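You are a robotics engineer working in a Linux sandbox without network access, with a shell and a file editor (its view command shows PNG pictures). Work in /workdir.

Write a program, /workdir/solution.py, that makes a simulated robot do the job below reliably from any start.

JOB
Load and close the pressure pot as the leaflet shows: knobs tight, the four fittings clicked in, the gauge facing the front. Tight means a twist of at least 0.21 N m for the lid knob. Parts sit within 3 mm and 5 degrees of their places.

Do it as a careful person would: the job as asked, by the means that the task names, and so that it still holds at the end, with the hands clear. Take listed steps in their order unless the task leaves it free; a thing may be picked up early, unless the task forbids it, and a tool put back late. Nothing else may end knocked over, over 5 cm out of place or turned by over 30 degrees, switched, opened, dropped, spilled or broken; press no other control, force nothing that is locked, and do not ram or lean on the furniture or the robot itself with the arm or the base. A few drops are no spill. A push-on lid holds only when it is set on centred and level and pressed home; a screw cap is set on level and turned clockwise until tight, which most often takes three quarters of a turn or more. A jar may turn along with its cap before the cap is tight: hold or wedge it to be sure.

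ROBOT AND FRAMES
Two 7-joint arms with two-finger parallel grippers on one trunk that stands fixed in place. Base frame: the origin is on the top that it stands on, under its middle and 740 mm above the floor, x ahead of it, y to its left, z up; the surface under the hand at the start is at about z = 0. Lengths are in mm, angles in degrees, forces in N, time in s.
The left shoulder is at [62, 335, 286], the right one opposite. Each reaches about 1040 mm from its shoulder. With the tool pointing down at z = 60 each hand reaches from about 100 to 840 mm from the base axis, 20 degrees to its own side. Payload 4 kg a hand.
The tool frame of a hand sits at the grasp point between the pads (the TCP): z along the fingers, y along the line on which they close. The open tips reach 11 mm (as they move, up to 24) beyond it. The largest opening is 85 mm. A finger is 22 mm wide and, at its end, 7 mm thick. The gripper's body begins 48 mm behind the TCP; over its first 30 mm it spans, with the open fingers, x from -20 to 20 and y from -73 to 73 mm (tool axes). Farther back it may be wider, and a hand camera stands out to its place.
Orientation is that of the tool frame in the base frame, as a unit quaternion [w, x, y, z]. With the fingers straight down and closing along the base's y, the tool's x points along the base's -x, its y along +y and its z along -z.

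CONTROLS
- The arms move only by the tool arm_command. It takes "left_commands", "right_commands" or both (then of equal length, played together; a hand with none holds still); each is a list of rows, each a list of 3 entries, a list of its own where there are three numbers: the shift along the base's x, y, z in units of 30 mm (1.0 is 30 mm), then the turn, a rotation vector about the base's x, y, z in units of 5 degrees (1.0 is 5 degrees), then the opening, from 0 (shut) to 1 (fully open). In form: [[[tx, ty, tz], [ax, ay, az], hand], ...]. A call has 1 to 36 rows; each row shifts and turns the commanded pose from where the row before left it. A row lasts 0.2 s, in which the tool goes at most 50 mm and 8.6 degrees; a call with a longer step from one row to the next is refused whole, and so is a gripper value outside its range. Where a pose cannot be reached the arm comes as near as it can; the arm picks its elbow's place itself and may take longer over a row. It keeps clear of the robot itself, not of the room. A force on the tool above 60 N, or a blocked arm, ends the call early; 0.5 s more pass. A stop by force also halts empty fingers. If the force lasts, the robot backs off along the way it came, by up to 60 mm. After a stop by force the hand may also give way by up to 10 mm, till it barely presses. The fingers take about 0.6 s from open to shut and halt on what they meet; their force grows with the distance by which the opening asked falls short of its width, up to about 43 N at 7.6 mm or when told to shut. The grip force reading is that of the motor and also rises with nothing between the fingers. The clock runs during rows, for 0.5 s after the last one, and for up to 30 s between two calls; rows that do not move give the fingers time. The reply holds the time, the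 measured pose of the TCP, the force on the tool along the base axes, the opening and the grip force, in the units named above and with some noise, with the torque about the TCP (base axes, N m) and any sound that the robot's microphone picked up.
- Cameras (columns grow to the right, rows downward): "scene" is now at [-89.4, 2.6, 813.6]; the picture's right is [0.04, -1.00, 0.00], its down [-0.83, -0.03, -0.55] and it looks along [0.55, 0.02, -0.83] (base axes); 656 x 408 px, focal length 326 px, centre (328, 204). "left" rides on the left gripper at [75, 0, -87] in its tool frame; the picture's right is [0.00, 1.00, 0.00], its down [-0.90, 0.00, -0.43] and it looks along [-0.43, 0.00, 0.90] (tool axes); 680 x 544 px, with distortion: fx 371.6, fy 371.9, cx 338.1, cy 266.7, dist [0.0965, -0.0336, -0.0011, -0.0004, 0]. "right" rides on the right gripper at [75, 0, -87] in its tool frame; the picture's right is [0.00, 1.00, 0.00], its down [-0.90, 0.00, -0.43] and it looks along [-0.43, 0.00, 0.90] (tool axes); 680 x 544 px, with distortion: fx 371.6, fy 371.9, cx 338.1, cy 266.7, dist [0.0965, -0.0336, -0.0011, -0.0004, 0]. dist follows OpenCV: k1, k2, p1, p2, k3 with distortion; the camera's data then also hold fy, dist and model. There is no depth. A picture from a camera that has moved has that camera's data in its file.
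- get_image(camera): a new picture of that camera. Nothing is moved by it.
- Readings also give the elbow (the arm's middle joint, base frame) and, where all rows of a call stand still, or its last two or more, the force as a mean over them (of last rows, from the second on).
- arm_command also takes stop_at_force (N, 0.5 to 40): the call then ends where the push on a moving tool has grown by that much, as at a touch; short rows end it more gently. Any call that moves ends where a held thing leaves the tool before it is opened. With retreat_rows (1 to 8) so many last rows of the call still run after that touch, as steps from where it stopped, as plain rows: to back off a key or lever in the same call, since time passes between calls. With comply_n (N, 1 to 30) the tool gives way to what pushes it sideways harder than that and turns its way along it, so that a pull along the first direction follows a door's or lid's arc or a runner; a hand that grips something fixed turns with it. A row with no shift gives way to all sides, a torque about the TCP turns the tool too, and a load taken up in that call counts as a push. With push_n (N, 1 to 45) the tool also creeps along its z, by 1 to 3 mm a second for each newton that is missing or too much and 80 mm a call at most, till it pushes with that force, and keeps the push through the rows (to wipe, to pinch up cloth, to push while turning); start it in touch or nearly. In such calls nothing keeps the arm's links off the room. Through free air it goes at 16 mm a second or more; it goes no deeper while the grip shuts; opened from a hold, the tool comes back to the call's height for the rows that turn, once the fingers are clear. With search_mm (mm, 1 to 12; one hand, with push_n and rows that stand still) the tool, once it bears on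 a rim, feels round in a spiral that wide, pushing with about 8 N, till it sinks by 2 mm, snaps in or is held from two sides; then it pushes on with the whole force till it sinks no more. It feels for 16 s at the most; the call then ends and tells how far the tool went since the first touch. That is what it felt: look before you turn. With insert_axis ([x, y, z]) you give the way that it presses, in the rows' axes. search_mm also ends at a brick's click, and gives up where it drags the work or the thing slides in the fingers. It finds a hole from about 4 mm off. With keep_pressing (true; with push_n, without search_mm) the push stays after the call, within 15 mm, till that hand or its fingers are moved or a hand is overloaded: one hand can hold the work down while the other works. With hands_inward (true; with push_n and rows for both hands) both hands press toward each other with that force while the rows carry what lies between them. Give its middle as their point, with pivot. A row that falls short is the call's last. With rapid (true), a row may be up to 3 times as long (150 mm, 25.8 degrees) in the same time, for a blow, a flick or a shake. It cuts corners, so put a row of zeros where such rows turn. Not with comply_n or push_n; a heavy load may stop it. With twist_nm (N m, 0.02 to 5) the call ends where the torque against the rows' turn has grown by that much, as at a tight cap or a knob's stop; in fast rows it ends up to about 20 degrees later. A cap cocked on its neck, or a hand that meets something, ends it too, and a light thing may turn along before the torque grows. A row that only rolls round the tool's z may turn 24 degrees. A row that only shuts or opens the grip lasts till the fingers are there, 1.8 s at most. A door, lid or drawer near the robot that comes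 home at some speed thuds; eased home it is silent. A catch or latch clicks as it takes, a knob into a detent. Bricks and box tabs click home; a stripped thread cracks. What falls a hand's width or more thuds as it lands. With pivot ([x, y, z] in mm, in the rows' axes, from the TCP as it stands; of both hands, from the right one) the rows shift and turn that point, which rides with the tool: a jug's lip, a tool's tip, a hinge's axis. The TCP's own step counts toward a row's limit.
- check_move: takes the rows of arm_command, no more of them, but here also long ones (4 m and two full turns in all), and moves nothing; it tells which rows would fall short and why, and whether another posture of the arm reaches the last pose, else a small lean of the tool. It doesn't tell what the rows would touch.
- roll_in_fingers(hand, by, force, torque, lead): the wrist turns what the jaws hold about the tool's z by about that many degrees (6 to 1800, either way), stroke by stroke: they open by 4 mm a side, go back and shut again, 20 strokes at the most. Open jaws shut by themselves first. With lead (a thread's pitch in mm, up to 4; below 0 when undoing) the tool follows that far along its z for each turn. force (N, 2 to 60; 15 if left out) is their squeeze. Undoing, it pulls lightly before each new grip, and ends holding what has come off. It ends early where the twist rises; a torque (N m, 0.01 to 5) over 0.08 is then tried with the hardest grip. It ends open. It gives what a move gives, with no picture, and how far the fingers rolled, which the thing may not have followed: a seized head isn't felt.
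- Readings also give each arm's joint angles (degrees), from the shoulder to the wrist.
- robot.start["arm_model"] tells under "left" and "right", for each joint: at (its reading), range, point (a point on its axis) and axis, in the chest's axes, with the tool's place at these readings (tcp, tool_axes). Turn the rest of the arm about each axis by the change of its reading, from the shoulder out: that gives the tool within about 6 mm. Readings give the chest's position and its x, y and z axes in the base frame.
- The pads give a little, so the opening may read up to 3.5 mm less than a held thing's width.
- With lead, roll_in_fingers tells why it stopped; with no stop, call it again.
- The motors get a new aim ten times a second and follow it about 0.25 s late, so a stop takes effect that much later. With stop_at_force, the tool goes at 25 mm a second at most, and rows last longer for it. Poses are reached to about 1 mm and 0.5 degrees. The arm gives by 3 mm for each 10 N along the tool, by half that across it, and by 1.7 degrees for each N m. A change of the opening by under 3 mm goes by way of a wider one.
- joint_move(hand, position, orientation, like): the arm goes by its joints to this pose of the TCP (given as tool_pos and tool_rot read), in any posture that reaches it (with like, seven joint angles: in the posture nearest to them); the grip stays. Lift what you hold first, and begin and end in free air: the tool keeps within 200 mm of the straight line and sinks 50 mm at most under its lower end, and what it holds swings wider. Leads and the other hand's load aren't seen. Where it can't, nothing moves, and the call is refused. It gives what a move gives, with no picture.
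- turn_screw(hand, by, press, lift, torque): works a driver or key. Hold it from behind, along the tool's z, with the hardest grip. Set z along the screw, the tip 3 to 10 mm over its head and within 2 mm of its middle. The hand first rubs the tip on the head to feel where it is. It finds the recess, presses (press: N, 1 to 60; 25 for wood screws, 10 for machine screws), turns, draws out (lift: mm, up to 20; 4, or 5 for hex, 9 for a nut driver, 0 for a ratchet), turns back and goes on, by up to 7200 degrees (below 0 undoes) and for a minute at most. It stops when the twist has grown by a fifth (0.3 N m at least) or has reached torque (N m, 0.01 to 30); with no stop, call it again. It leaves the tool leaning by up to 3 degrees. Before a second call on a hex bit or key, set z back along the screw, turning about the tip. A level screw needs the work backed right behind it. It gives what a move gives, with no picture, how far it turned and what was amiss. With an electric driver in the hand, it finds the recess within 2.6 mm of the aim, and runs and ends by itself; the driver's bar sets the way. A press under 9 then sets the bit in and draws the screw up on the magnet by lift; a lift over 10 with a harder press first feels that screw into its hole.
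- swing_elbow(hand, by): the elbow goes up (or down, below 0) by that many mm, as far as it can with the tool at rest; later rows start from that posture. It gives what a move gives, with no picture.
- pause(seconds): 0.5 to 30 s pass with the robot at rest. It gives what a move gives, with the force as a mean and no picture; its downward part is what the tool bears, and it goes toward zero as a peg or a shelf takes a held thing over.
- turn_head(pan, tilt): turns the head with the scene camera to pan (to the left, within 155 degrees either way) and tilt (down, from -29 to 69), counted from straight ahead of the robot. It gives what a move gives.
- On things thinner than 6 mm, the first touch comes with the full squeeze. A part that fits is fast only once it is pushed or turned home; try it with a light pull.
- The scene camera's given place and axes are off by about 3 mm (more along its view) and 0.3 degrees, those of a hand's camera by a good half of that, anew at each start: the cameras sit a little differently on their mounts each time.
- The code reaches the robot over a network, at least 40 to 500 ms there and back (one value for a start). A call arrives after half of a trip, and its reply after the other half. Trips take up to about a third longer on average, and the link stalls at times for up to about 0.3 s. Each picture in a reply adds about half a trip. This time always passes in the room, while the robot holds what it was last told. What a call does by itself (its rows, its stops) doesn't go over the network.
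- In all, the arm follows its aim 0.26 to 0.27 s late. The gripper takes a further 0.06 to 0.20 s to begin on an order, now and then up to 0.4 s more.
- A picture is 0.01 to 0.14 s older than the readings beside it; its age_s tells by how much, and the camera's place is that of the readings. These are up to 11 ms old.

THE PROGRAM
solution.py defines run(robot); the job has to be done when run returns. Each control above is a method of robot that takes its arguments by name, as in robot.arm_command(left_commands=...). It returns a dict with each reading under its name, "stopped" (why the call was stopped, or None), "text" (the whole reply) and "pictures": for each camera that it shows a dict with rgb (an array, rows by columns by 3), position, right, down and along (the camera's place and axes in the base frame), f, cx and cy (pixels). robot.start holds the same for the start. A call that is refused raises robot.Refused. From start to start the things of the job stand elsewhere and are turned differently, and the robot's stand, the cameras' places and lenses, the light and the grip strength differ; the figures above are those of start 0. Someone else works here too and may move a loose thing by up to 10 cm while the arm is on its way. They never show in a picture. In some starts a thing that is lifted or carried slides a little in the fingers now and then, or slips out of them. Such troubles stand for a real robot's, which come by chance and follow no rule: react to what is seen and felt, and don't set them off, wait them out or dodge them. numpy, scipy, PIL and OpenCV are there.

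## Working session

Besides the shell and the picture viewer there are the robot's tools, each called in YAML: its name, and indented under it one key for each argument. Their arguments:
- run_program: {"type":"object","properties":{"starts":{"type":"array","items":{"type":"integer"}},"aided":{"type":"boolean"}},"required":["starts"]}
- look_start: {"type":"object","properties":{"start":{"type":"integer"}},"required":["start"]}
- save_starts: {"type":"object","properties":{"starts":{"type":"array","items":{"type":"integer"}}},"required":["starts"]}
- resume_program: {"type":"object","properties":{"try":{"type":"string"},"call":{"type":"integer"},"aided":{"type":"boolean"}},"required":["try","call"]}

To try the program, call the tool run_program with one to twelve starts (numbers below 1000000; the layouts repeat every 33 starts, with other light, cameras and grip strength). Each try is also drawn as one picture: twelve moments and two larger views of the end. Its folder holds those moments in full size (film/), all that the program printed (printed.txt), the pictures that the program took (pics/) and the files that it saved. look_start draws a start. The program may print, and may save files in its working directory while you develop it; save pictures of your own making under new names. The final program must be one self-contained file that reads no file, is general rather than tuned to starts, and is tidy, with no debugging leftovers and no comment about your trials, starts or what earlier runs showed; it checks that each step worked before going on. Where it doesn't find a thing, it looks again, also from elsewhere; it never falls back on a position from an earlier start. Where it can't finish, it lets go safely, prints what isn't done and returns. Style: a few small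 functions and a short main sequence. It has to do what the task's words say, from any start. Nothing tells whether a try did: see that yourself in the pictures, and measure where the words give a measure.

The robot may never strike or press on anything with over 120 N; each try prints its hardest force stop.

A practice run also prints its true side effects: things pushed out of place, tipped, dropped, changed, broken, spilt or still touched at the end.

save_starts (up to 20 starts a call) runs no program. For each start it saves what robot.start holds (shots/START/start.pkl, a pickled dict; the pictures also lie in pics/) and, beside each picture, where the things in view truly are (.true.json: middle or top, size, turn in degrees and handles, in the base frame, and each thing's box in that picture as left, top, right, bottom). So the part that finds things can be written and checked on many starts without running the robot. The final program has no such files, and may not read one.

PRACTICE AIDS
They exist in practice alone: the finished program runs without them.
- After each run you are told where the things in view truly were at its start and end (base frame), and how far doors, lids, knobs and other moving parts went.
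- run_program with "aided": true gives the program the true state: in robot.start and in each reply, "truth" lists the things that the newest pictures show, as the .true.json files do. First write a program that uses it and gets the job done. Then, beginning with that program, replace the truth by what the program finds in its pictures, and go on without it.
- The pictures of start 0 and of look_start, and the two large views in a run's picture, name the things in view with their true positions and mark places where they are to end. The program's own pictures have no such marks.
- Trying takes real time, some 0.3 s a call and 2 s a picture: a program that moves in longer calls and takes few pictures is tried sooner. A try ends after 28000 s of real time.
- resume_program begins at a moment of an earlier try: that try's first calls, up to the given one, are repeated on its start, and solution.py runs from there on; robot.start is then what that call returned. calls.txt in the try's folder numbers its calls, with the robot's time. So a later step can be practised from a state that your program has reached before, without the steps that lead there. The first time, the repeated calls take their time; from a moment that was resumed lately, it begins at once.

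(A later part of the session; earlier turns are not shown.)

```bash
cd /workdir && cat src/d_arm.py src/e_plan.py
```

```text
# ---------------------------------------------------------------- arms

DOWN = turn('y', 180)
UP = np.array([0, 0, 1.0])
UPPER_ARM, FOREARM, HAND = 421, 314, 309.5
# The camera, its module, the wrist, and the hand's body, which is round.
HAND_BOXES = [(-59, 99, -22, 22, -142, -81), (27, 80, -50, 50, -168, -139), (-53, 53, -53, 53, -360, -245),
              (-41, 41, -41, 41, -245, -92)]
TRAVEL_LEVEL = 290
STILL = np.zeros(6)


class Failed(Exception):
    """A step did not work out."""


class Arm:
    """One arm with its hand and camera. What it holds is a thing whose pose is in the tool's frame."""

    def __init__(self, robot, side):
        self.robot, self.side, self.sign, self.reply = robot, side, 1 if side == 'left' else -1, robot.start
        self.shoulder = np.array([60, 330 * self.sign, 286])
        self.rest = shift(300, 480 * self.sign, 430) @ turn('z', 90 * self.sign) @ DOWN
        self.mount, self.opening = MOUNT, 85
        self.held, self.held_width, self.released, self.heard = None, 0, None, ''

    @property
    def pose(self):
        T = shift(*self.reply[self.side + '_tool_pos'])
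        T[:3, :3] = Rotation.from_quat(np.roll(self.reply[self.side + '_tool_rot'], -1)).as_matrix()
        return T

    @property
    def width(self):
        return self.reply[self.side + '_grip_width']

    @property
    def twist(self):
        """The torque against a clockwise turn."""
        return self.reply[self.side + '_torque'][2]

    def frames(self, joints):
        """The frames of the upper arm, the forearm and the tool at these joint angles."""
        j1, j2, j3, j4, j5, j6, j7 = joints * np.array([self.sign, 1] * 3 + [self.sign])
        upper = shift(*self.shoulder) @ turn('z', -j1) @ turn('y', j2)
        fore = upper @ shift(z=UPPER_ARM) @ turn('z', j3) @ turn('y', j4)
        return upper, fore, fore @ shift(z=FOREARM) @ turn('z', j5) @ turn('y', j6) @ shift(z=HAND) @ turn('z', j7 + 180)

    def posture(self, pose):
        """The joint angles for a tool pose, with the elbow up."""
        wrist = apply(pose, (0, 0, -HAND)) - self.shoulder
        j4 = np.arccos(np.clip((wrist @ wrist - UPPER_ARM ** 2 - FOREARM ** 2) / (2 * UPPER_ARM * FOREARM), -1, 1))
        j2 = angle_between(wrist, UP) - heading((UPPER_ARM + FOREARM * np.cos(j4), FOREARM * np.sin(j4)))
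        R = (turn('z', heading(wrist)) @ turn('y', j2 + np.degrees(j4))).T @ pose @ turn('z', 180)
        side = 1 if R[0, 2] >= 0 else -1
        j5, j6, j7 = heading(side * R[:2, 2]), side * angle_between(R[:3, 2], UP), heading(side * R[2, :2] * [-1, 1])
        return np.array([-heading(wrist), j2, 0, np.degrees(j4), j5, j6, j7]) * ([self.sign, 1] * 3 + [self.sign])

    def strain(self, pose):
        """A cost that grows near the joints' limits, the wrist's singularity and far out to the side, where a wall
        may be; infinite out of reach."""
        j1, j2, _, j4, j5, j6, j7 = self.posture(pose)
        room = np.array([125 - abs(j1), j2 + 40, j4 - 15, 141 - j4, 105 - abs(j5), 112 - abs(j6), abs(j6), 160 - abs(j7)])
        aside = max(abs(pose[1, 3]), abs(apply(pose, (0, 0, -HAND))[1]), 520) - 520
        return np.inf if room.min() < 0 else np.sum(np.maximum(1 - room / 30, 0) ** 2) + aside / 30

    def within_reach(self, pose):
        """The pose, drawn level toward the shoulder as far as need be."""
        x, y, z = apply(pose, (0, 0, -HAND)) - self.shoulder
        excess = max(0, 1 - np.sqrt(max(722 ** 2 - z ** 2, 0) / (x * x + y * y)))
        return shift(-x * excess, -y * excess) @ pose

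    def lowest(self, pose):
        points = corners(finger_boxes(0) + finger_boxes(self.opening) + HAND_BOXES)
        return apply(pose, points if self.held is None else np.vstack([points, self.held.points]))[:, 2].min()

    def raised(self, pose, level=TRAVEL_LEVEL):
        """The pose lifted to the level on its way up; it leans less and moves outward if the joints call for that."""
        outward, axis = (pose[:3, 3] - self.shoulder) * [1, 1, 0], np.cross(UP, pose[:3, 2])
        easing = np.r_[outward * 120 / norm(outward), axis * angle_between(pose[:3, 2], -UP) / (norm(axis) + 1e-9)]
        for share in np.linspace(0, 1, 6):
            high = nudged(pose, easing * share)
            high = self.within_reach(shift(z=max(0, max(level, TRAVEL_LEVEL) - self.lowest(high))) @ high)
            if self.strain(high) < np.inf:
                break
        if level >= TRAVEL_LEVEL:
            return high
        return nudged(pose, difference(pose, high) * np.interp(level, [self.lowest(pose), self.lowest(high)], [0, 1]))

    def sweep(self, start, goal, count):
        """Tool poses along the way that the joints take from start to goal."""
        return [self.frames(joints)[2] for joints in np.linspace(self.posture(start), self.posture(goal), count + 1)[1:]]

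    def call(self, control, **arguments):
        """Runs a control and tells whether it was stopped. Fails if what the hand held is gone."""
        self.reply = control(**arguments)
        self.heard += ' '.join(line for line in self.reply['text'].splitlines() if line.startswith('heard'))
        if self.held and (self.width < self.held_width / 3 or 'left the tool' in str(self.reply['stopped'])):
            name = self.held.name
            self.grip(self.held_width + 20)
            raise Failed(f'the {name} slipped out of the fingers')
        return bool(self.reply['stopped'])

    def command(self, steps, **options):
        rows = [[(step[:3] / 30).tolist(), (step[3:] / 5).tolist(), self.opening / 85] for step in np.array(steps, float)]
        return any(self.call(self.robot.arm_command, **{self.side + '_commands': rows[i:i + 36]}, **options)
                   for i in range(0, len(rows), 36))

    def grip(self, opening):
        if opening > 0 and self.held:
            self.held, self.released = None, self.held.at(self.pose @ self.held.pose)
        self.opening = float(min(opening, 85))
        self.command([STILL])

    def slide(self, goal, pace=40, **options):
        """Moves in a straight line, by pace mm a row, and tells whether it was stopped."""
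        step = difference(self.pose, goal)
        count = int(max(norm(step[:3]) / pace, norm(step[3:]) / 8)) + 1
        return self.command([step / count] * count + [STILL] * 2, **options)

    def move(self, goal, pace=40, **options):
        if self.slide(goal, pace, **options) or norm(difference(self.pose, goal)[:3]) > 12:
            raise Failed(f'the {self.side} arm was held up')

    def creep(self, goal, force=8):
        """Moves exactly to the goal; fails at the first touch."""
        self.move(goal, 5, stop_at_force=force)
        self.settle(goal)

    def settle(self, goal):
        for _ in range(3):
            if norm((step := difference(self.pose, goal))[:3]) > .5:
                self.command([step * .75, STILL, STILL])

    def fly(self, goal):
        """Moves by the joints, in pieces short enough for the way to be known."""
        pieces = int(norm(np.diff([pose[:3, 3] for pose in [self.pose] + self.sweep(self.pose, goal, 6)], axis=0), axis=1).sum() / 450) + 1
        for pose in self.sweep(self.pose, goal, pieces)[:-1] + [goal]:
            try:
                self.swing(pose)
            except self.robot.Refused:
                self.unwind()
                for between in self.sweep(self.pose, pose, 4)[:-1] + [pose]:
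                    self.move(between)

    def swing(self, pose):
        quaternion = np.roll(Rotation.from_matrix(pose[:3, :3]).as_quat(), 1)
        if self.call(self.robot.joint_move, hand=self.side, position=pose[:3, 3].tolist(),
                     orientation=quaternion.tolist(), like=self.posture(pose).tolist()):
            raise Failed(f'the {self.side} arm was held up')

    def unwind(self):
        """Returns to the elbow-up posture if straight moves have led the arm out of it."""
        if np.abs(self.posture(self.pose) - self.reply[self.side + '_joint angles']).max() > 70:
            with contextlib.suppress(self.robot.Refused):
                self.swing(self.pose)

    def look(self):
        return View(self.robot.get_image(camera=self.side)['pictures'][self.side], self)


def viewpoint(target, distance, yaw, slant):
    """The tool pose whose camera sees the target clear of the fingers, at this slant from the vertical."""
    return (shift(*target) @ turn('z', yaw) @ turn('y', -slant) @ shift(z=distance)
            @ turn('y', 13) @ DOWN @ shift(*-CAMERA))


# ---------------------------------------------------------------- planning

class Scene:
    """What is known of the table: the fixed things, the loose ones, and the parts that are in their places."""

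    def __init__(self, robot):
        self.arms = [Arm(robot, 'left'), Arm(robot, 'right')]
        self.fixed, self.loose, self.placed = [Thing('robot', np.eye(4))], [], []
        self.wood, self.busy, self.table = np.zeros((0, 3)), self.arms[1], None

    @property
    def headroom(self):
        """How low an empty hand may fly: over anything that someone may have moved, or that is not yet known."""
        return 190 if self.named('leaflet') else TRAVEL_LEVEL

    def things(self, but=None):
        return [thing for thing in self.fixed + self.loose + self.placed if thing is not but]

    def cloud(self, but=None):
        return np.vstack([thing.surface for thing in self.things(but)] + [self.wood])

    def named(self, name):
        return next((thing for thing in self.things() if thing.name == name), None)

    def other(self, arm):
        return self.arms[arm is self.arms[0]]


class Obstacles:
    """Points on everything that an arm must keep clear of, with the other arm at rest."""

    def __init__(self, scene, arm, but=None):
        other = scene.other(arm)
        links = [prism('/', rectangle(r, r), *span).placed(frame) for frame, r, span in zip(
            other.frames(other.posture(other.rest)), (55, 55, 90), ((0, UPPER_ARM + 50), (0, FOREARM + 50), (-HAND, 20)))]
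        clouds = [thing.surface for thing in scene.things(but)] + [scene.wood, surface(links, 15)]
        self.arm, self.count = arm, len(clouds)
        self.owners = np.repeat(np.arange(len(clouds)), [len(cloud) for cloud in clouds])
        self.points = np.float32([*np.vstack(clouds).T, np.ones(len(self.owners))])

    def crowding(self, poses, width, limit=np.inf, laden=False):
        """A cost that grows as the hand or forearm nears the table or any obstacle; infinite at a touch or the limit."""
        load = [np.percentile(self.arm.held.points, (0, 100), 0).T.ravel()] if self.arm.held and laden else []
        gaps, hand = np.full(self.count + 1, 35, np.float32), np.float32(load + finger_boxes(width) + HAND_BOXES)
        for pose in poses:
            forearm = self.arm.frames(self.arm.posture(pose))[1], np.float32([(-50, 50, -50, 50, 0, FOREARM)])
            for frame, boxes in ((pose, hand), forearm):
                local, low, high = np.float32(inv(frame)[:3]) @ self.points, boxes.T[::2, :, None], boxes.T[1::2, :, None]
                near = np.flatnonzero(((local > low.min(1) - 35) & (local < high.max(1) + 35)).all(0))
                local = local.take(near, 1)[:, None]
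                outside = np.maximum(low - local, local - high)
                if boxes is hand:
                    outside[0, -1] = np.hypot(*local[:2, 0]) - high[0, -1]
                np.minimum.at(gaps, self.owners[near], outside.max(0).min(0))
            gaps[-1] = min(gaps[-1], apply(pose, corners(hand))[:, 2].min())
            if gaps.min() < -1 or (cost := np.sum(6 / (gaps + 2) - 6 / 37)) >= limit:
                return np.inf
        return cost

    def risk(self, way, width, limit=np.inf):
        """The cost of moving in straight lines through these poses and on up to the travelling level."""
        cost = max(self.arm.strain(pose) for pose in way)
        if cost < limit:
            cost += self.crowding(self.path(way), width, limit - cost)
        if cost < limit:
            wrist_flips = np.abs(np.diff([self.arm.posture(pose)[4] for pose in self.path(way)])) > 90
            return cost + 8 * wrist_flips.any()
        return np.inf

    def path(self, way):
        yield way[0]
        for start, end in zip(way, way[1:] + [self.arm.raised(way[-1])]):
            step = difference(start, end)
            yield from (nudged(start, step * share) for share in np.linspace(0, 1, int(norm(step[:3]) / 25) + 2)[1:])


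def grip_pose(point, width, lean=0, below=np.inf, beside=np.inf):
    """The tool's pose in a part's frame. The finger tips reach no farther than so much below and beside the point."""
    along, across = np.abs(turn('z', lean)[:2, 0]) + 1e-9
    depth = max(min((below - 11 * across) / along, (beside - 11 * along) / across), 0)
    return shift(*point) @ turn('y', lean) @ DOWN @ shift(z=depth - tip_reach(width))


def holds(height, width, spins, leans, cost=0, radius=0, **reach):
    """Ways to hold a part at this height: for each lean about the closing line a cost, the width, and the tool's poses."""
    return [(cost + (lean / 25) ** 2, width, [turn('z', spin) @ grip_pose((0, side, height), width, lean, **reach) for spin in spins])
            for lean in sorted({*leans, *np.negative(leans)}) for side in {-radius, radius}]


def between_pads(points, half_width):
    """The extent, along the closing line, of those points (in the tool's frame) that lie between pads this wide."""
    x, y, z = points[(abs(points[:, 0]) < half_width) & (points[:, 2] < tip_reach(0))].T
    return (y.min(), y.max()) if len(y) and z.min() > -25 else (-85, 85)


def pinches(thing):
    """Ways to hold a thing as it lies, from any side where the pads meet it squarely. They serve for moving it aside."""
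    found, base = [], heading(thing.pose[:3, 2 * (thing.tilt < 179)])
    for solid, lean in itertools.product([solid for solid in thing.solids if solid.facing is None], range(-40, 61, 20)):
        centre = apply(thing.pose, solid.points.mean(0))
        below = min(centre[2] - thing.bottom - 2, 14)
        frames = [inv(thing.pose) @ shift(*centre) @ turn('z', base + spin) for spin in ALL_ROUND]
        local = [apply(inv(frame @ grip_pose((0, 0, 0), 0, lean, below)), SURFACES[thing.name]) for frame in frames]
        spans, cores = (np.array([between_pads(points, half) for points in local]) for half in (12, 6))
        widths = np.ptp(spans, axis=1)
        square = widths < np.min([np.roll(widths, 1), np.roll(widths, -1), np.ptp(cores, axis=1)], 0) + 1
        found += [(3 + (lean / 25) ** 2, widths[k], [frames[k] @ grip_pose((0, spans[k].mean(), 0), widths[k], lean, below)])
                  for k in np.flatnonzero(square & (widths < 70) & (below > 2 + abs(lean) / 6))]
    return found


ALL_ROUND, FLATS, LOBE_TIPS = range(0, 360, 15), range(0, 360, 60), range(30, 360, 60)
STEEP, FLAT = (0, 10, 20, 30, 40, 50, 60), (50, 60, 70, 80, 90)
HOLDS = {
    'bottle': holds(108, 32, ALL_ROUND, STEEP, below=11),
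    # Held by its neck, a lying bottle would turn in the fingers under its own weight.
    'lying bottle': holds(50, 56, ALL_ROUND, FLAT, -3, beside=22) + holds(50, 56, ALL_ROUND, FLAT, 1, beside=12),
    'strainer': holds(91, 33, ALL_ROUND, STEEP, below=6.5) + holds(89, 33, ALL_ROUND, FLAT[1:], 1, beside=13),
    'seal': holds(5, 10.5, ALL_ROUND, [0], radius=58, below=3.5) + holds(5, 10.5, ALL_ROUND, [10], 10, radius=58, below=5.5),
    'lid': holds(33, 24, np.arange(22.5, 360, 45), STEEP, below=10),
    'knob': holds(16, 31.5, FLATS, STEEP, below=9) + holds(16, 36, LOBE_TIPS, STEEP[1:] + FLAT, 3, below=12, beside=11)
            + holds(13, 31.5, FLATS, [120], -15, beside=0),
    'tube': holds(149, 16, ALL_ROUND, STEEP, below=11) + holds(145, 16, ALL_ROUND, FLAT, 1, beside=7),
    'regulator': holds(42, 25.6, ALL_ROUND, STEEP, below=14) + holds(41, 25.6, ALL_ROUND, FLAT, 1, beside=9.5),
    'valve': holds(32, 20, ALL_ROUND, STEEP, below=13) + holds(29, 20, ALL_ROUND, FLAT, 1, beside=7.5),
    'gauge': holds(50, 22, (90, 270), STEEP + FLAT, below=14, beside=14) + holds(50, 22, (90, 270), [120], -15, below=14, beside=14)
             + holds(46, 43, (0, 180), STEEP, 1, below=10) + holds(46, 43, (0, 180), FLAT, 2, beside=8),
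}
# For each part: the height of its foot in its place, how far it sinks from being free to there, how far above its
# place it may be let go, and how far off it may then look.
SEATS = {'bottle': (8, 124, 18, 2.8), 'strainer': (38.3, 83, 15, 4.5), 'seal': (128, 4, 12, 2.5), 'lid': (135, 26, 11, 2.5),
         'knob': (147.7, 13, 8, 5), 'tube': (45, 128, 0, 4.5), **dict.fromkeys(SOCKETS, (145, 12, 0, 4.5))}
KEYED, CLICKING = ('lid', 'gauge'), ('tube', *SOCKETS)


@dataclass
class Plan:
    cost: float
    arm: Arm = None
    width: float = None
    grip: np.ndarray = None
    retreat: np.ndarray = None
    target: np.ndarray = None


def way_out(arm, pose, lift, direction=UP):
    """The pose, the pose lifted, and a pose well clear of the surroundings, all square to the closing line."""
    square = np.eye(3) - np.outer(pose[:3, 1], pose[:3, 1])
    lifted = shift(*square @ UP * lift) @ pose
    return [pose, lifted, arm.within_reach(shift(*square @ direction * 55) @ lifted)]


def lift_for(thing):
    """How far straight up the thing must go to be free of whatever it may stand in."""
    return max(15, SEATS[thing.name][1] + 8 if thing.tilt < 20 else 0)


def best_plan(scene, thing, target, tried=(), start=None, ways=None):
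    """The safest arm and grip that serve both for picking the thing up and for putting it at the target, or None.
    Grasps like those tried before cost more. With start, the thing is taken to be there."""
    around, thing = [Obstacles(scene, arm, thing) for arm in scene.arms], thing if start is None else thing.at(start)
    ways = ways or HOLDS['lying bottle' if thing.name == 'bottle' and thing.tilt > 20 else thing.name]
    choices = [(cost + (obstacles.arm is not scene.busy) / 2, obstacles, width, grips)
               for obstacles in around for cost, width, all_grips in ways
               for grips in ([[grip] for grip in all_grips] if thing.name in KEYED else [all_grips])]
    best, lift = Plan(40), lift_for(thing)
    for cost, obstacles, width, grips in sorted(choices, key=lambda choice: choice[0]):
        arm, picks = obstacles.arm, []
        for grip in grips:
            if (grasp := thing.pose @ grip)[2, 2] < -.4 and cost < best.cost:
                repeats = sum(np.sum(grasp[:3, :3] * earlier[:3, :3]) > 2.8 for earlier in tried)
                picks += [(2 * repeats + extra, way_out(arm, grasp, lift, retreat), grip, retreat)
                          for extra, retreat in [(0, UP), (3, -grasp[:3, 2])][:1 + (lift < 40)]]
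        pick_cost, pick = cheapest(obstacles, picks, width + 11, best.cost - cost)
        if pick:
            puts = [(0, way_out(arm, shift(z=3) @ target @ grip, SEATS[thing.name][1] + 6), target @ grip) for grip in grips]
            put_cost, put = cheapest(obstacles, puts, width + 8, best.cost - cost - pick_cost)
            if put:
                best = Plan(cost + pick_cost + put_cost, arm, width, *pick[2:], put[2] @ inv(pick[2]))
    return best if best.arm else None


def spare_spot(scene, thing):
    """The most open place on the table within easy reach."""
    taken = scene.cloud(but=thing)[::5, :2]
    return max(itertools.product(range(220, 620, 20), range(-360, 361, 20)),
               key=lambda spot: min(norm(taken - spot, axis=1).min(), cv2.pointPolygonTest(scene.table, spot, True) + 50))


def laid_out(thing, spot, step=30):
    """Poses on this spot of the table in which the thing lies as it does now."""
    return [shift(*spot) @ turn('z', yaw) @ shift(*-thing.centre[:2], -thing.bottom) @ thing.pose for yaw in range(0, 360, step)]


def any_plan(scene, thing, target, tried=(), start=None):
    """A good plan to the target or else, if that is safer, to a pose from which the thing can be gripped better."""
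    best = best_plan(scene, thing, target, tried, start)
    if best and best.cost < 20:
        return best
    spot = spare_spot(scene, thing)
    stops = [(target @ turn('z', yaw), None) for yaw in (180, 90, 270) if thing.name == 'gauge']
    stops += [(pose, None) for rest in rests(thing.name) if rest.tilt < 179 and (rest.tilt > 1 or thing.name not in CLICKING)
              for pose in laid_out(rest, spot, 60)]
    if start is None and thing.tilt > 20:
        stops += itertools.product(laid_out(thing, spot), [pinches(thing)])
    for stop, ways in stops:
        if (plan := best_plan(scene, thing, stop, tried, start, ways)) and plan.cost < (best.cost - 3 if best else np.inf):
            if (onward := (any_plan if ways else best_plan)(scene, thing, target, start=stop)) and onward.cost < 20:
                best = plan
        if best and best.cost < 20:
            break
    return best


def cheapest(obstacles, options, width, limit):
    """Of options (a cost, a way, and more) the one with the least cost and risk, if that is under the limit."""
    best = None
    for option in options:
        if (cost := option[0] + obstacles.risk(option[1], width, limit - option[0] - .05)) < limit:
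            limit, best = cost, option
    return limit, best


def travel(scene, arm, goal):
    """Takes the tool to the goal, after the other arm has made room."""
    if arm is not scene.busy:
        cross(scene, scene.busy, scene.busy.rest)
    scene.busy = arm
    cross(scene, arm, goal)


def cross(scene, arm, goal):
    """Takes the tool up, across and down to the goal; no higher than ample room calls for."""
    obstacles, least = Obstacles(scene, arm), scene.headroom + 20 * bool(arm.held)
    for level in range(least + 1, TRAVEL_LEVEL + 100, 20):
        start, end = arm.raised(arm.pose, level), arm.raised(goal, level)
        way = [start] + arm.sweep(start, end, 20)
        lowest = min(map(arm.lowest, way))
        if lowest > TRAVEL_LEVEL - 10 or lowest > least - 5 and obstacles.crowding(way, 85, laden=True) < .06:
            break
    if not np.allclose(start, arm.pose):
        arm.move(start)
    arm.unwind()
    arm.fly(end)
    if not np.allclose(end, goal):
        arm.move(goal)
```

```bash
cd /workdir && cat src/f_job.py
```

```text
# ---------------------------------------------------------------- finding things

STOCK = 'leaflet lid seal rack block bottle stand strainer tube regulator valve gauge knob knob knob'.split()
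# Where the left hand looks (the right one mirrors it): spot and heading; then the distance and slant for all of them.
MIDDLE = [(400, 400, 40), (620, 100, 20), (480, 250, 90), (250, 80, 170), (280, 330, 250)], 520, 20
OUTSKIRTS = [(0, 120, 180), (30, 620, 135), (330, 720, 90), (680, 580, 50), (820, 200, 20)], 600, 35


def overview(scene, swing=0, parts=(MIDDLE,)):
    """Views of these parts of the table from high up, by both hands."""
    views = []
    for arm, (stations, distance, slant) in itertools.product(scene.arms, parts):
        for x, y, yaw in stations:
            pose = viewpoint((x, y * arm.sign, 0), distance, yaw * arm.sign + swing, slant)
            if arm.strain(pose) < 3:
                with contextlib.suppress(Failed):
                    travel(scene, arm, pose)
                    views.append(arm.look())
    return views


def look_at(scene, arm, target, distance, count, views=()):
    """Adds views of the target from free and different sides, till there are so many."""
    views, obstacles, options = list(views), Obstacles(scene, arm), []
    higher = obstacles.points[:3, obstacles.points[2] > target[2] + 25].T - target
    for yaw, slant, farther in itertools.product(range(0, 360, 30), (22, 35, 48), (0, 90, 180)):
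        pose = viewpoint(target, distance + farther, yaw, slant)
        if arm.lowest(pose) > scene.headroom - 20 and (cost := obstacles.risk([pose], 85, 3)) < 3:
            ray = (apply(pose, CAMERA) - target) / (distance + farther)
            hidden = np.any((norm(np.cross(higher, ray), axis=1) < 24) & (higher @ ray < distance))
            options.append((cost + 3 * hidden + abs(slant - 38) / 50 + farther / 60, ray, pose))

    def total(option):
        cost, ray, pose = option
        likeness = sum(max(0, 1 - angle_between(ray, view.pose[:3, 3] - target) / 65) for view in views)
        return cost + 4 * likeness + np.abs(arm.posture(pose) - arm.posture(arm.pose)).max() / 200

    while options and len(views) < count:
        with contextlib.suppress(Failed):
            travel(scene, arm, options.pop(np.argmin([total(option) for option in options]))[2])
            views.append(arm.look())
    return views


def look_round(scene, pot):
    return [view for arm in reversed(scene.arms) for view in look_at(scene, arm, apply(pot.pose, (0, 0, 110)), 315, 3)]


def take_stock(scene):
    """Finds the pot, calibrates both hands on it, and finds everything else."""
    views = overview(scene)
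    pot = find('pot', views, scene.things()) or find('pot', views := views + overview(scene, 30), scene.things())
    if pot is None:
        raise Failed('the pot is not to be seen')
    views += look_round(scene, pot)
    calibrate(scene.arms, [view for view in views if view.shows(pot.centre)], pot)
    for view in views:
        view.adjust()
    scene.fixed.append(pot)
    for _ in range(2):  # what is known after the first round no longer confuses the search for its neighbours
        update(scene, views)
    taken = scene.cloud()
    scene.table = cv2.convexHull(np.float32(taken[taken[:, 2] < 30, :2]))


def update(scene, views, lost=None):
    """Forgets loose things that the views refute, and searches them for whatever is missing, hardest for what is lost."""
    for thing in list(scene.loose):
        if not thing.sunk and any(view.shows(thing.centre) for view in views):
            discount(scene, thing, views)
            if refuted(thing, views, .15) and refuted(settled(thing, views), views):
                scene.loose.remove(thing)
    for k, name in enumerate(STOCK):
        if [thing.name for thing in scene.things()].count(name) <= STOCK[:k].count(name):
            if thing := find(name, views, scene.things(), name == lost):
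                scene.loose.append(thing)
    for view in views:
        view.discount(scene.things())
    cells, share = votes(views, 'wood', 12)
    scene.wood = cells[share > .6]


def discount(scene, thing, views):
    for view in views:
        view.discount([] if thing.sunk else scene.things(but=thing))


def refit(scene, thing, views):
    discount(scene, thing, views)
    tilt = 2 if thing.name in ('seal', 'lid', 'knob') else .1
    return fitted(thing, views, (3, 3, 3, tilt, tilt, 8), (4, 3, 2, 1)) if thing.sunk else settled(thing, views)


def examine(scene, arm, guess):
    """Looks closely where a loose thing is thought to be. Returns what is found there, if anything, and the views."""
    views, thing = [], None
    for count in (2 if guess.tilt < 20 else 3), 4:
        if not (views := look_at(scene, arm, guess.centre, 280 if guess.sunk else 300, count, views)):
            break
        discount(scene, guess, views)
        if guess.sunk and confirmed(thing := refit(scene, climbed(guess, views, 80) if count == 4 else guess, views), views):
            break
        if not guess.sunk or count == 4:
            if thing := find(guess.name, views, scene.things(but=guess), count == 4, [Thing(guess.name, guess.pose)]):
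                break
    scene.loose.remove(guess)
    scene.loose += [thing] * bool(thing)
    if views:
        update(scene, views)
    return thing, views


def locate(scene, name, target, swing):
    """Finds a loose part and returns it with close views of it. If it is lost, it may have fallen into its place,
    or else lie anywhere on the table."""
    searches = [lambda: scene.loose.append(Thing(name, target, True)),
                lambda: update(scene, overview(scene, swing, (MIDDLE, OUTSKIRTS)) + look_round(scene, scene.named('pot')), name)]
    for _ in range(6):
        while not (guesses := [thing for thing in scene.loose if thing.name == name]) and searches:
            searches.pop(0)()
        if not guesses:
            break
        guess = min(guesses, key=lambda thing: norm(thing.pose[:3, 3] - target[:3, 3]))
        plan = Plan(0, scene.busy) if guess.sunk else best_plan(scene, guess, target)
        arm = plan.arm if plan else min(scene.arms, key=lambda arm: norm(arm.shoulder - guess.centre))
        thing, views = examine(scene, arm, guess)
        if thing in scene.loose and norm(thing.centre - guess.centre) < 60:
            return thing, views
    raise Failed(f'the {name} is not to be seen')


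def in_place(thing, target):
    """Whether all visible points of the thing are near enough to where they belong."""
    offset = inv(target) @ thing.pose
    if thing.name not in KEYED:
        offset = offset @ turn('z', -heading(offset[:2, 0]))
    points = np.vstack([solid.points for solid in thing.solids])
    return norm(apply(offset, points) - points, axis=1).max() < SEATS[thing.name][3]


# ---------------------------------------------------------------- picking and placing

# Where a part is tried after it has missed its hole: along the pads, in which it may have slid, and across them.
PROBES = (0, 0), (2.6, 0), (-2.6, 0), (0, 2), (0, -2), (5.2, 0), (-5.2, 0), (7.8, 0), (-7.8, 0)


def pick(scene, thing, plan, views):
    """Checks from just above that the thing is still there, grips it and lifts it clear."""
    arm = plan.arm
    arm.grip(plan.width + 11)
    travel(scene, arm, way_out(arm, thing.pose @ plan.grip, 15, plan.retreat)[2])
    discount(scene, thing, last := [arm.look()])
    now = fitted(thing, last, (5, 5, .01, .01, .01, 5), (5, 3, 2, 1))
    if refuted(now, last, .2) and support(now, last) < .5 or norm(now.centre - thing.centre) > 3.5:
        raise Failed(f'the {thing.name} has moved')
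    if norm(difference(thing.pose, better := refit(scene, thing, views + last).pose)) < 8:
        thing.pose = better
    grasp, lifted, clear = way_out(arm, thing.pose @ plan.grip, 15, plan.retreat)
    try:
        arm.move(clear)
        arm.move(lifted, 5, stop_at_force=8)
        arm.creep(grasp)
        arm.grip(0)
        if not -3.5 < arm.width - plan.width < 5:
            raise Failed(f'the fingers did not close on the {thing.name}')
    except Failed:
        let_go(arm, plan.width + 11, plan.retreat)
        raise
    arm.held, arm.held_width = Thing(thing.name, inv(plan.grip)), arm.width
    for pose in way_out(arm, grasp, lift_for(thing), plan.retreat)[1:]:
        arm.move(pose, 12)


def let_go(arm, opening, direction=UP):
    arm.grip(opening)
    for pose in way_out(arm, arm.pose, 15, direction)[1:]:
        arm.slide(pose, 15)


def seat(arm, place):
    """Lowers the held part till the tool is at its place, feeling for the way in. The part stays in the hand."""
    name = arm.held.name
    rim, (_, sink, slack, _) = SEATS[name][1], SEATS[name]
    sideways = turn('z', heading(place[:3, 1]) - 90)[:3, :2]

    def height():
        return arm.pose[2, 3] - place[2, 3]

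    def astray():
        return norm(arm.pose[:2, 3] - place[:2, 3]) > 11

    def home(slack):
        return 'snap' in arm.heard if name in CLICKING else rim - height() > sink - slack and not astray()

    for probe in PROBES:
        aim, arm.heard = shift(*sideways @ probe) @ place, ''
        if not arm.slide(shift(z=rim + 6) @ aim, 5, stop_at_force=5):
            arm.settle(shift(z=rim + 6) @ aim)
            arm.slide(shift(z=-4) @ aim, 4, stop_at_force=5)
        rim, before = max(rim, height()), 42
        while name in ('lid', 'knob', *CLICKING) and not home(2) and height() < before - 2 and not astray():
            before = height()
            arm.command([STILL] * 4, push_n=18, search_mm=4, insert_axis=[0, 0, -1])
        if home(slack):
            return
        arm.move(shift(z=rim + 6 - height()) @ arm.pose, 8)
    raise Failed(f'the {name} does not go into its place')


def set_down(scene, arm, pose):
    """Sets the held thing down at this pose on the table or, if the arm does not get there, right below the hand."""
    with contextlib.suppress(Failed):
        travel(scene, arm, way_out(arm, pose @ inv(arm.held.pose), 15)[2])
    if arm.held:
        with contextlib.suppress(Failed):
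            arm.slide(shift(z=-2 - arm.lowest(arm.pose)) @ arm.pose, 4, stop_at_force=4)
    let_go(arm, arm.held_width + 12)


def transfer(scene, thing, views, plan, target):
    """Picks the thing up and leaves it where the plan says, or after a mishap on the spare spot.
    Tells whether it has gone into its place."""
    arm, arm.released = plan.arm, None
    try:
        pick(scene, thing, plan, views)
        if norm(plan.target[:3, 3] - target[:3, 3]) > 1:
            set_down(scene, arm, plan.target)
            return False
        travel(scene, arm, arm.within_reach(shift(z=SEATS[thing.name][1] + 50) @ plan.target @ plan.grip))
        seat(arm, plan.target @ plan.grip)
        let_go(arm, arm.width + 9)
        return 'pop' not in arm.heard
    finally:
        if arm.held:
            obstacles = Obstacles(scene, arm, thing)
            set_down(scene, arm, min(laid_out(thing, spare_spot(scene, thing)), key=lambda pose: obstacles.risk(
                way_out(arm, shift(z=5) @ pose @ plan.grip, 15), arm.width + 12)))
        if arm.released:
            thing.pose, thing.sunk = landing(arm.released, target)


def landing(thing, target):
    """Where to look for a thing that has left the hand: in its place if it was near it, else on the table below."""
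    if norm(thing.pose[:2, 3] - target[:2, 3]) < 70 and thing.pose[2, 3] > target[2, 3] - 15:
        return shift(*target[:3, 3]) @ turn('z', heading(thing.pose[:3, 0])), True
    return shift(z=-thing.bottom) @ thing.pose, False


def place_of(scene, name, spot=(0, 0)):
    pot = scene.named('pot')
    x, y, _ = apply((scene.named('lid') if name in CLICKING else pot).pose, (*spot, 0))
    return shift(x, y, SEATS[name][0]) @ turn('z', heading(pot.pose[:3, 0]))


def install(scene, name, spot=(0, 0)):
    """Fetches a part and puts it in its place, till a close look shows it there."""
    target, tried, seated = place_of(scene, name, spot), [], False
    for attempt in range(12):
        try:
            thing, views = locate(scene, name, target, swing=(-1) ** attempt * 3 * attempt)
            if in_place(thing, target) and (seated or name not in CLICKING):
                scene.loose.remove(thing)
                return scene.placed.append(Thing(name, thing.pose, True))
            if not (plan := any_plan(scene, thing, target, tried)):
                raise Failed(f'there is no safe grip on the {name}')
            tried, seated = tried + [thing.pose @ plan.grip], False
            seated = transfer(scene, thing, views, plan, target)
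        except Failed as trouble:
            print(f'{trouble}; trying again')
    raise Failed(f'the {name} could not be put in')


# ---------------------------------------------------------------- the knobs

TIGHT, PITCH, STROKE = .34, 1.25, 240


def screw(arm, angle, pace, **options):
    """Turns the tool clockwise by pace degrees a row, following the thread. Tells whether it was stopped."""
    return arm.command([(0, 0, -pace * PITCH / 360, 0, 0, -pace)] * max(1, round(angle / pace)), **options)


def run_down(arm):
    """Spins the gripped knob down to just above the lid."""
    for _ in range(5):
        if screw(arm, STROKE, 20, twist_nm=.25):
            return
        arm.grip(46)
        arm.command([(0, 0, 0, 0, 0, STROKE / 12)] * 12)
        arm.grip(0)
    screw(arm, 180, 6, twist_nm=.25)


def nip_up(arm):
    """Turns the gripped knob for at most a stroke, till it is tight. Tells whether it was tight already."""
    start = arm.pose
    for _ in range(12):
        arm.command([(0, 0, 0, 0, 0, -1)] * 2 + [STILL] * 3)
        turned = (heading((inv(start) @ arm.pose)[:2, 0]) + 20) % 360 - 20
        if arm.twist > TIGHT or turned > STROKE - 10:
            break
        if arm.twist < .1:
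            screw(arm, STROKE - 5 - turned, 2.5, twist_nm=.2)
    return arm.twist > TIGHT and turned < 12


def work_knob(scene, knob, action):
    """Grips a knob on its stud from above, with the wrist wound back for a full stroke, and does the action."""
    stud = min((apply(scene.named('pot').pose, (*s, knob.pose[2, 3])) for s in STUDS), key=lambda p: norm(p - knob.centre))
    grip = grip_pose((0, 0, 16), 31.5, below=5)
    poses = [shift(*stud) @ turn('z', heading(knob.pose[:3, 0]) + spin) @ grip for spin in FLATS]
    _, arm, pose = min(((abs(arm.posture(pose)[6] * arm.sign + STROKE / 2) / 10 + (arm is not scene.busy)
                         + arm.strain(pose @ turn('z', STROKE / 2)), arm, pose) for arm in scene.arms for pose in poses),
                       key=lambda choice: choice[0])
    arm.grip(46)
    travel(scene, arm, shift(z=30) @ pose)
    arm.creep(pose)
    arm.grip(0)
    result = action(arm)
    knob.pose = arm.pose @ inv(grip)
    let_go(arm, 46)
    return result


def tighten_knobs(scene):
    """Runs all knobs down, then tightens them in rounds till each holds the twist without turning."""
    knobs = [thing for thing in scene.placed if thing.name == 'knob']
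    for knob in knobs:
        work_knob(scene, knob, run_down)
    if not any(all([work_knob(scene, knob, nip_up) for knob in knobs]) for _ in range(8)):
        raise Failed('the knobs do not get tight')
    lid = scene.named('lid')
    lid.pose = refit(scene, lid, look_at(scene, scene.busy, lid.centre, 280, 3)).pose
    if not in_place(lid, place_of(scene, 'lid')):
        raise Failed('the lid does not sit right')


# ---------------------------------------------------------------- the job

def run(robot):
    scene = Scene(robot)
    steps = [('finding the parts', take_stock)]
    steps += [(name, install, name) for name in ('bottle', 'strainer', 'seal', 'lid')]
    steps += [('knob', install, 'knob', stud) for stud in STUDS] + [('tightening the knobs', tighten_knobs)]
    steps += [('tube', install, 'tube')] + [(name, install, name, socket) for name, socket in SOCKETS.items()]
    try:
        while steps:
            _, step, *arguments = steps[0]
            step(scene, *arguments)
            del steps[0]
    except (Failed, robot.Refused) as trouble:
        print(f'Stopped: {trouble}. Not done:', ', '.join(title for title, *_ in steps))
    with contextlib.suppress(Failed, robot.Refused):
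        scene.busy.grip(scene.busy.width + 10)
        cross(scene, scene.busy, scene.busy.rest)
```

```bash
cd /workdir && cat dev/lf.py dev/v.py dev/ed.py dev/build.sh dev/tail.py dev/inject.py; ls dev runs | head -150
```

```text
# wide search on logged views: lf.py name:run:start[:from:to]
from v import *
ims=[]
for a in sys.argv[1:]:
    name,run,s,*r=a.split(':'); L=Log(run,s); n=int(r[1]) if r else len(L.C)-1; sc=L.at(n)
    V=L.views(int(r[0]),n) if r else L.views(max(1,n-110),n)[-26:]; T=L.truth(V[0].n,n); t0=time.time()
    known=[t for t in sc.things() if not(t in sc.loose and t.name==name)]
    t=find(name,V,known,True)
    print(a,len(V),t and (err(t,T),t.centre.round(),agreement(t,V).round(1),round(support(t,V),2)),f'{time.time()-t0:.0f}s',flush=True)
    if t: c=crops(t,V,known,5)[0]; ims+=c
if ims: mont(ims,5)
import sys,time,os,types
for f in ('a_geometry','b_shapes','c_vision','d_arm','e_plan','f_job'): exec(compile(open(f'/workdir/src/{f}.py').read(),f'/workdir/src/{f}.py','exec'))
np.set_printoptions(suppress=True,linewidth=200)
import lg,pickle; from mont import mont
cv2.setNumThreads(1)
NAMES={'sealant bottle':'bottle','neck strainer':'strainer','lid seal':'seal','pot lid':'lid','lid knob':'knob','dip tube':'tube','pressure gauge':'gauge','safety valve':'valve','air regulator':'regulator','strainer rack':'block','fittings rack':'rack','tube stand':'stand','leaflet':'leaflet'}
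MID={'bottle':(0,0,56.5),'strainer':(0,0,47.5),'seal':(0,0,3.5),'lid':(-13,0,19),'knob':(0,0,11.5),'tube':(0,0,78),'gauge':(0,0,33.7),'valve':(0,0,24),'regulator':(0,0,26),'block':(0,0,43),'rack':(0,0,12.5),'stand':(0,0,70),'leaflet':(98,0,133),'rest':(0,0,6)}
SYM={'lid':360,'knob':60,'gauge':360,'block':90,'rack':180,'leaflet':360,'rest':180}
PAL=np.array([(0,0,0),(0,0,255),(0,255,0),(255,0,160),(255,0,0),(255,128,0),(255,255,0),(170,130,0),(110,60,20),(40,40,40),(255,255,255),(140,150,160),(150,135,110),(215,200,160)],np.uint8)
def qpose(p,q):
    T=shift(*p); T[:3,:3]=Rotation.from_quat([*q[1:],q[0]]).as_matrix(); return T
def err(t,truth):
    c=[x for x in truth if NAMES.get(x['name'])==t.name]
    if not c: return f'{t.name}@{t.pose[:3,3].round(1)} y{heading(t.pose[:3,0]):.1f}'
    m=apply(t.pose,MID[t.name]); x=min(c,key=lambda x:norm(m-x['centre'])); d=m-x['centre']
    S=SYM.get(t.name); dy=(heading(-t.pose[:3,1])+(90 if t.name=='rack' else 0)-x['yaw']+S/2)%S-S/2 if S else 0
    return f'{"!!" if norm(d)>5 or abs(dy)>10 or abs(t.tilt-x["tilt"])>6 else ""}{t.name} {d[0]:.1f},{d[1]:.1f},{d[2]:.1f}'+(f' y{dy:.0f}' if S else '')+(f' t{t.tilt:.0f}/{x["tilt"]}' if max(t.tilt,x['tilt'])>1 else '')
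def draw(things,v,crop=None,size=300,classes=False):
    im=(PAL[v.open] if classes else v.rgb).copy(); lo=np.zeros(2); z=1
    if crop is not None:
        uv=np.vstack([u for _,u in v.layers(crop)]); c=(uv.min(0)+uv.max(0))/2; r=np.ptp(uv,axis=0).max()/2+12; lo=c-r; z=size/(2*r)
        im=cv2.warpAffine(im,np.array([[z,0,-lo[0]*z],[0,z,-lo[1]*z]]),(size,size),flags=cv2.INTER_NEAREST if classes else cv2.INTER_CUBIC)
    for t in things:
        P=outline(t,v)[0]
        if len(P):
            for u in (v.project(apply(t.pose,P))-lo)*z: cv2.circle(im,tuple(np.round(u*8).astype(int)),5,(255,0,255),-1,cv2.LINE_AA,3)
    return im
def crops(t,V,known,n=7,size=200):
    for v in V: v.discount([k for k in known if k is not t])
    W=sorted(V,key=lambda v:-agreement(t,[v])[1])[:n]
    return [draw([t],v,t,size) for v in W],[draw([],v,t,size,True) for v in W]

class Log:
    def __init__(L,run,s):
        L.start,L.C,L.S=lg.read(run,s); L.robot=types.SimpleNamespace(start=L.start,Refused=KeyError); L.scene=Scene(L.robot)
    def at(L,n):
        "scene as last saved before call n, arms as at call n"
        k=max([k for k in L.S if k<=n],default=None); sc=L.scene=Scene(L.robot)
        if k:
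            d=L.S[k]
            for part in ('fixed','loose','placed'): setattr(sc,part,[Thing(*t) for t in d[part]])
            for a,(m,o) in zip(sc.arms,d['arms']): a.mount,a.opening=m,o
            sc.busy=sc.arms[d['busy']]; sc.wood=d['wood']; sc.table=d.get('table'); tk=sc.cloud(); sc.table=cv2.convexHull(np.float32(tk[tk[:,2]<30,:2])) if sc.table is None else sc.table
        for a in sc.arms: a.reply=L.reply(n)
        return sc
    def reply(L,n):
        while n and L.C[n][0]=='get_image': n-=1
        return L.C[n][2] if n else L.start
    def view(L,n):
        side,p=lg.pic(L.C[n]); a=L.scene.arms[side=='right']; old=a.reply; a.reply=L.reply(n); v=View(p,a); a.reply=old; v.n=n; return v
    def views(L,a,b): return [L.view(n) for n in range(a,min(b+1,len(L.C))) if L.C[n][0]=='get_image']
    def truth(L,a,b=None):
        T={}
        for n in range(a,min((b or a)+1,len(L.C))):
            for t in lg.truth(L.C[n]): T[(t['name'],*np.round(np.array(t['centre'])/8))]=t
        return list(T.values())
def sub(p,*pairs):
    p='/workdir/'+p; s=open(p).read()
    for a,b in pairs:
        assert a in s,(p,a)
        s=s.replace(a,b)
    open(p,'w').write(s)
def between(p,a,b,new):
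    p='/workdir/'+p; s=open(p).read(); i=s.index(a); j=s.index(b,i) if b else len(s); open(p,'w').write(s[:i]+new+s[j:])
cd /workdir; cat src/[a-f]_*.py > solution.py; [ "$1" = final ] || cat dev/tail.py >> solution.py; [ "$1" = drop ] && cat dev/inject.py >> solution.py; python3 -c "import solution" && wc -l solution.py


# ======== development only
import pickle as _pk, time as _tm, traceback as _tb
np.set_printoptions(suppress=True,linewidth=200,precision=1)
_N={'sealant bottle':'bottle','neck strainer':'strainer','lid seal':'seal','pot lid':'lid','lid knob':'knob','dip tube':'tube','pressure gauge':'gauge','safety valve':'valve','air regulator':'regulator','strainer rack':'block','fittings rack':'rack','tube stand':'stand','leaflet':'leaflet'}
_MID={'bottle':(0,0,56.5),'strainer':(0,0,47.5),'seal':(0,0,3.5),'lid':(-13,0,19),'knob':(0,0,11.5),'tube':(0,0,78),'gauge':(0,0,33.7),'valve':(0,0,24),'regulator':(0,0,26),'block':(0,0,43),'rack':(0,0,12.5),'stand':(0,0,70),'leaflet':(98,0,133)}
_SYM={'lid':360,'knob':60,'gauge':360,'block':90,'rack':180,'leaflet':360}
class _D: t=0; n=0; truth=[]; f=None; log=None; scene=None; ck=None
def _say(*a): print(f'[{_D.n} t{_D.t:.0f}]',*a,file=_D.f,flush=True)
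def _err(t):
    m=apply(t.pose,_MID.get(t.name,(0,0,0))); head=f'{t.name}@{m.round().astype(int)} t{t.tilt:.0f}'
    c=[x for x in _D.truth if _N.get(x['name'])==t.name]
    if not c: return head
    x=min(c,key=lambda x:norm(m-x['centre'])); d=m-x['centre']; S=_SYM.get(t.name)
    dy=(heading(-t.pose[:3,1])+(90 if t.name=='rack' else 0)-x['yaw']+S/2)%S-S/2 if S else 0
    return head+f'/{x["tilt"]} err{d}'+(f' y{dy:.0f}' if S else '')
class _Proxy:
    def __init__(s,r): s.r=r; s.start=r.start; s.Refused=r.Refused; _pk.dump({k:v for k,v in r.start.items() if k!='pictures'},_D.log)
    def __getattr__(s,name):
        def f(**k):
            try: rep=getattr(s.r,name)(**k)
            except s.r.Refused as e:
                _say('REFUSED',name,e,np.round(k.get('like',[]))); _pk.dump((name,k,str(e)),_D.log); raise
            _D.n+=1; _D.t=rep.get('time',_D.t); d=dict(rep)
            if rep.get('pictures'):
                d['pictures']={c:{**{a:b for a,b in p.items() if a!='rgb'},'jpg':cv2.imencode('.png',p['rgb'][...,::-1])[1]} for c,p in rep['pictures'].items()}
                t=rep.get('truth'); _D.truth=(t['things'] if isinstance(t,dict) else t) or []
            _pk.dump((name,k,d),_D.log); _D.log.flush()
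            ex=[l[:95] for l in rep['text'].split('\n') if l and not l.startswith(('left_','right_','chest','head ','time','truth','left j','right j','stops so'))]
            if ex and name!='get_image':
                side=k.get('hand') or ('left' if 'left_commands' in k else 'right')
                _say('  ',{a:b for a,b in k.items() if a in('stop_at_force','twist_nm','push_n')} or name,np.array(rep[side+'_tool_pos']),'f',np.array(rep[side+'_wrist_force']),[l.replace('the force on the tool changed by as much as was asked','touch').replace('the torque grew by the amount asked','twist').split('; the comm')[0] for l in ex])
            return rep
        return f
def _wrap(name,after=None,before=None):
    f=globals()[name]
    def g(*a,**k):
        if before: before(*a)
        try: r=f(*a,**k)
        except Failed as e: _say('FAILED in',name,':',e); raise
        if after: after(r,*a)
        return r
    globals()[name]=g
def _held(arm): return _err(Thing(arm.held.name,arm.pose@arm.held.pose))
def _ag(t,v): a=agreement(t,v); return f'[{a[0]/max(a[1],.01):.2f} {a[1]:.1f} {support(t,v):.2f}]'
def _keep(scene,*a):
    _D.scene=scene
    _pk.dump(('scene',_D.n,dict(fixed=[(t.name,t.pose,t.sunk) for t in scene.fixed],loose=[(t.name,t.pose,t.sunk) for t in scene.loose],placed=[(t.name,t.pose,t.sunk) for t in scene.placed],arms=[(x.mount,x.opening) for x in scene.arms],busy=scene.arms.index(scene.busy),wood=scene.wood,table=scene.table)),_D.log); _D.log.flush()
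_wrap('take_stock',lambda r,sc:_say('stock pot',sc.named('pot').pose[:3,3],round(heading(sc.named('pot').pose[:3,0]),1),[difference(MOUNT,a.mount) for a in sc.arms],'n',len(sc.loose),'BAD' *(len(sc.loose)<15)))
_wrap('overview',None,lambda *a:_say('overview'))
_wrap('install',None,lambda sc,n,*a:(_keep(sc),_say('=====',n)))
_wrap('tighten_knobs',None,lambda sc:(_keep(sc),_say('===== tighten')))
_wrap('locate',lambda r,sc,*a:(discount(sc,r[0],r[1]),_say('located',_err(r[0]),_ag(r[0],r[1]))))
_wrap('pick',None,lambda sc,t,pl,v:_say('plan',pl.arm.side,f'c{pl.cost:.1f} w{pl.width} lean {angle_between(-(t.pose@pl.grip)[:3,2],UP):.0f}/{angle_between(-(pl.target@pl.grip)[:3,2],UP):.0f}','side' if pl.retreat[2]<.999 else '',pl.target[:3,3].round()))
_wrap('seat',lambda r,arm,p:_say('seated',difference(p,arm.pose)[:3]),lambda arm,p:_say('held w',arm.width,_held(arm)))
def _mis(t,g):
    o=inv(g)@t.pose
    if t.name not in KEYED: o=o@turn('z',-heading(o[:2,0]))
    P=np.vstack([s.points for s in t.solids]); return round(norm(apply(o,P)-P,axis=1).max(),1)
_wrap('in_place',lambda r,t,g:_mis(t,g)<25 and _say('in_place' if r else 'NOT in place',t.name,_mis(t,g),t.sunk))
_wrap('examine',lambda r,sc,arm,g:(r[0] is None or len(r[1])>3) and _say('EXAMINE',_err(g),len(r[1]),'views ->',r[0] and _err(r[0])))
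_wrap('set_down',None,lambda *a:_say('SET DOWN'))
_wrap('any_plan',lambda r,*a:r is None and _say('NO PLAN'))
_wrap('transfer')
_wrap('nip_up',lambda r,arm:_say('nip',r,'twist',arm.twist,'w',arm.width,'j7',arm.reply[arm.side+'_joint angles'][6]*arm.sign,'z',round(arm.pose[2,3],1)),lambda arm:_say('  grip twist',arm.twist,'w',arm.width,'j7',arm.reply[arm.side+'_joint angles'][6]*arm.sign,'f',arm.reply[arm.side+'_wrist_force']))
_wrap('run_down',lambda r,arm:_say('run down',arm.side,'w',arm.width,'f',arm.reply[arm.side+'_wrist_force'],'twist',arm.twist))
_run=run
def run(robot):
    _D.f=open('trace.txt','w'); _D.log=open('log.pkl','wb'); t0=_tm.time()
    try: _run(_Proxy(robot))
    except Exception: _say(_tb.format_exc()); raise
    _say('end; cpu',round(_tm.process_time()),'real',round(_tm.time()-t0))


# ======== practice harness: lets go of parts on purpose to exercise the recovery
class _I: left=None; rng=None; todo=set(); k=0; share=None
_call=Arm.call
def _drop(self):
    _I.left=_I.share=None; _say('INJECT drop',self.held.name,self.pose[:3,3].round())
    self.robot.arm_command(**{self.side+'_commands':[[[0,0,0],[0,0,0],min(1,(self.width+14)/85)]]*4})
    _call(self,self.robot.arm_command,**{self.side+'_commands':[[[0,0,0],[0,0,0],0]]})
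def _icall(self,control,**a):
    r=_call(self,control,**a)
    if self.held and _I.left is not None:
        _I.left-=1
        if _I.left<0: _drop(self)
    return r
Arm.call=_icall
_fly=Arm.fly
def _ifly(self,goal):
    if self.held and _I.share is not None:
        _fly(self,self.sweep(self.pose,goal,20)[_I.share]); _drop(self)
    _fly(self,goal)
Arm.fly=_ifly
_inst=install
def install(sc,n,*a):
    if _I.rng is None:
        _I.rng=np.random.default_rng(int(abs(sc.named('pot').pose[0,3])*1e4)); _I.todo=set(_I.rng.choice(11,NDROP,replace=False))
    if _I.k in _I.todo:
        if _I.rng.random()<.45: _I.share=int(_I.rng.integers(6,20))
        else: _I.left=int(_I.rng.integers(0,4))
    _I.k+=1
    try: _inst(sc,n,*a)
    finally: _I.left=_I.share=None
_seat=seat
def seat(*a):
    _I.left=_I.share=None; return _seat(*a)
def tighten_knobs(sc): pass
NDROP=4
dev:
all.sh
an.sh
build.sh
cam.py
col.pkl
col.py
col2.py
col3.py
cov.py
cov2.py
cr.py
data.py
e1.py
e2.py
e3.py
e30.py
e31.py
e4.py
ed.py
fake.py
filt.py
fitcal.py
fitparts.py
fitpot.py
fp.py
g30.pkl
gfit.py
ih.py
inject.py
known11.pkl
known14.pkl
known18.pkl
known20.pkl
known21.pkl
known29.pkl
known3.pkl
known30.pkl
known4.pkl
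known5.pkl
known7.pkl
known8.pkl
lf.py
lg.py
lib0.py
lib1.py
lib2.py
lib3.py
lost.py
m0.png
m1.png
m2.png
mont.py
mv.py
o1.txt
o2.txt
ov.py
ov2.py
p1.py
p2.py
p2.txt
p2b.txt
p2c.txt
p2d.txt
p3.py
r1.py
r8_0.pkl
r8_1.pkl
rf.py
rooms.py
s1.py
side.py
sl.py
sl2.py
t1.py
t2.py
t20.py
t23.py
t3.py
t30.py
t31.py
t4.py
t42.py
t44.py
t5.py
t6.py
t7.py
t8.py
t9.py
tail.py
th.py
tr.py
tri.py
v.png
v.py
v2.png
why.py

runs:
002_start1
004_start0
005_start0
006_start0
007_start0
008_start0
009_start0
010_start0
011_start0
012_start0
013_start0
014_start0
015_start11
015_start14
015_start18
015_start20
015_start21
015_start29
015_start3
015_start30
015_start4
015_start5
015_start7
015_start8
016_start0
016_start1
017_start0
017_start1
017_start2
017_start3
017_start4
017_start5
017_start6
017_start7
018_start0
018_start1
018_start11
018_start14
018_start2
018_start3
018_start30
018_start4
018_start5
018_start6
018_start7
018_start8
019_start10
019_start12
019_start13
019_start15
019_start16
```

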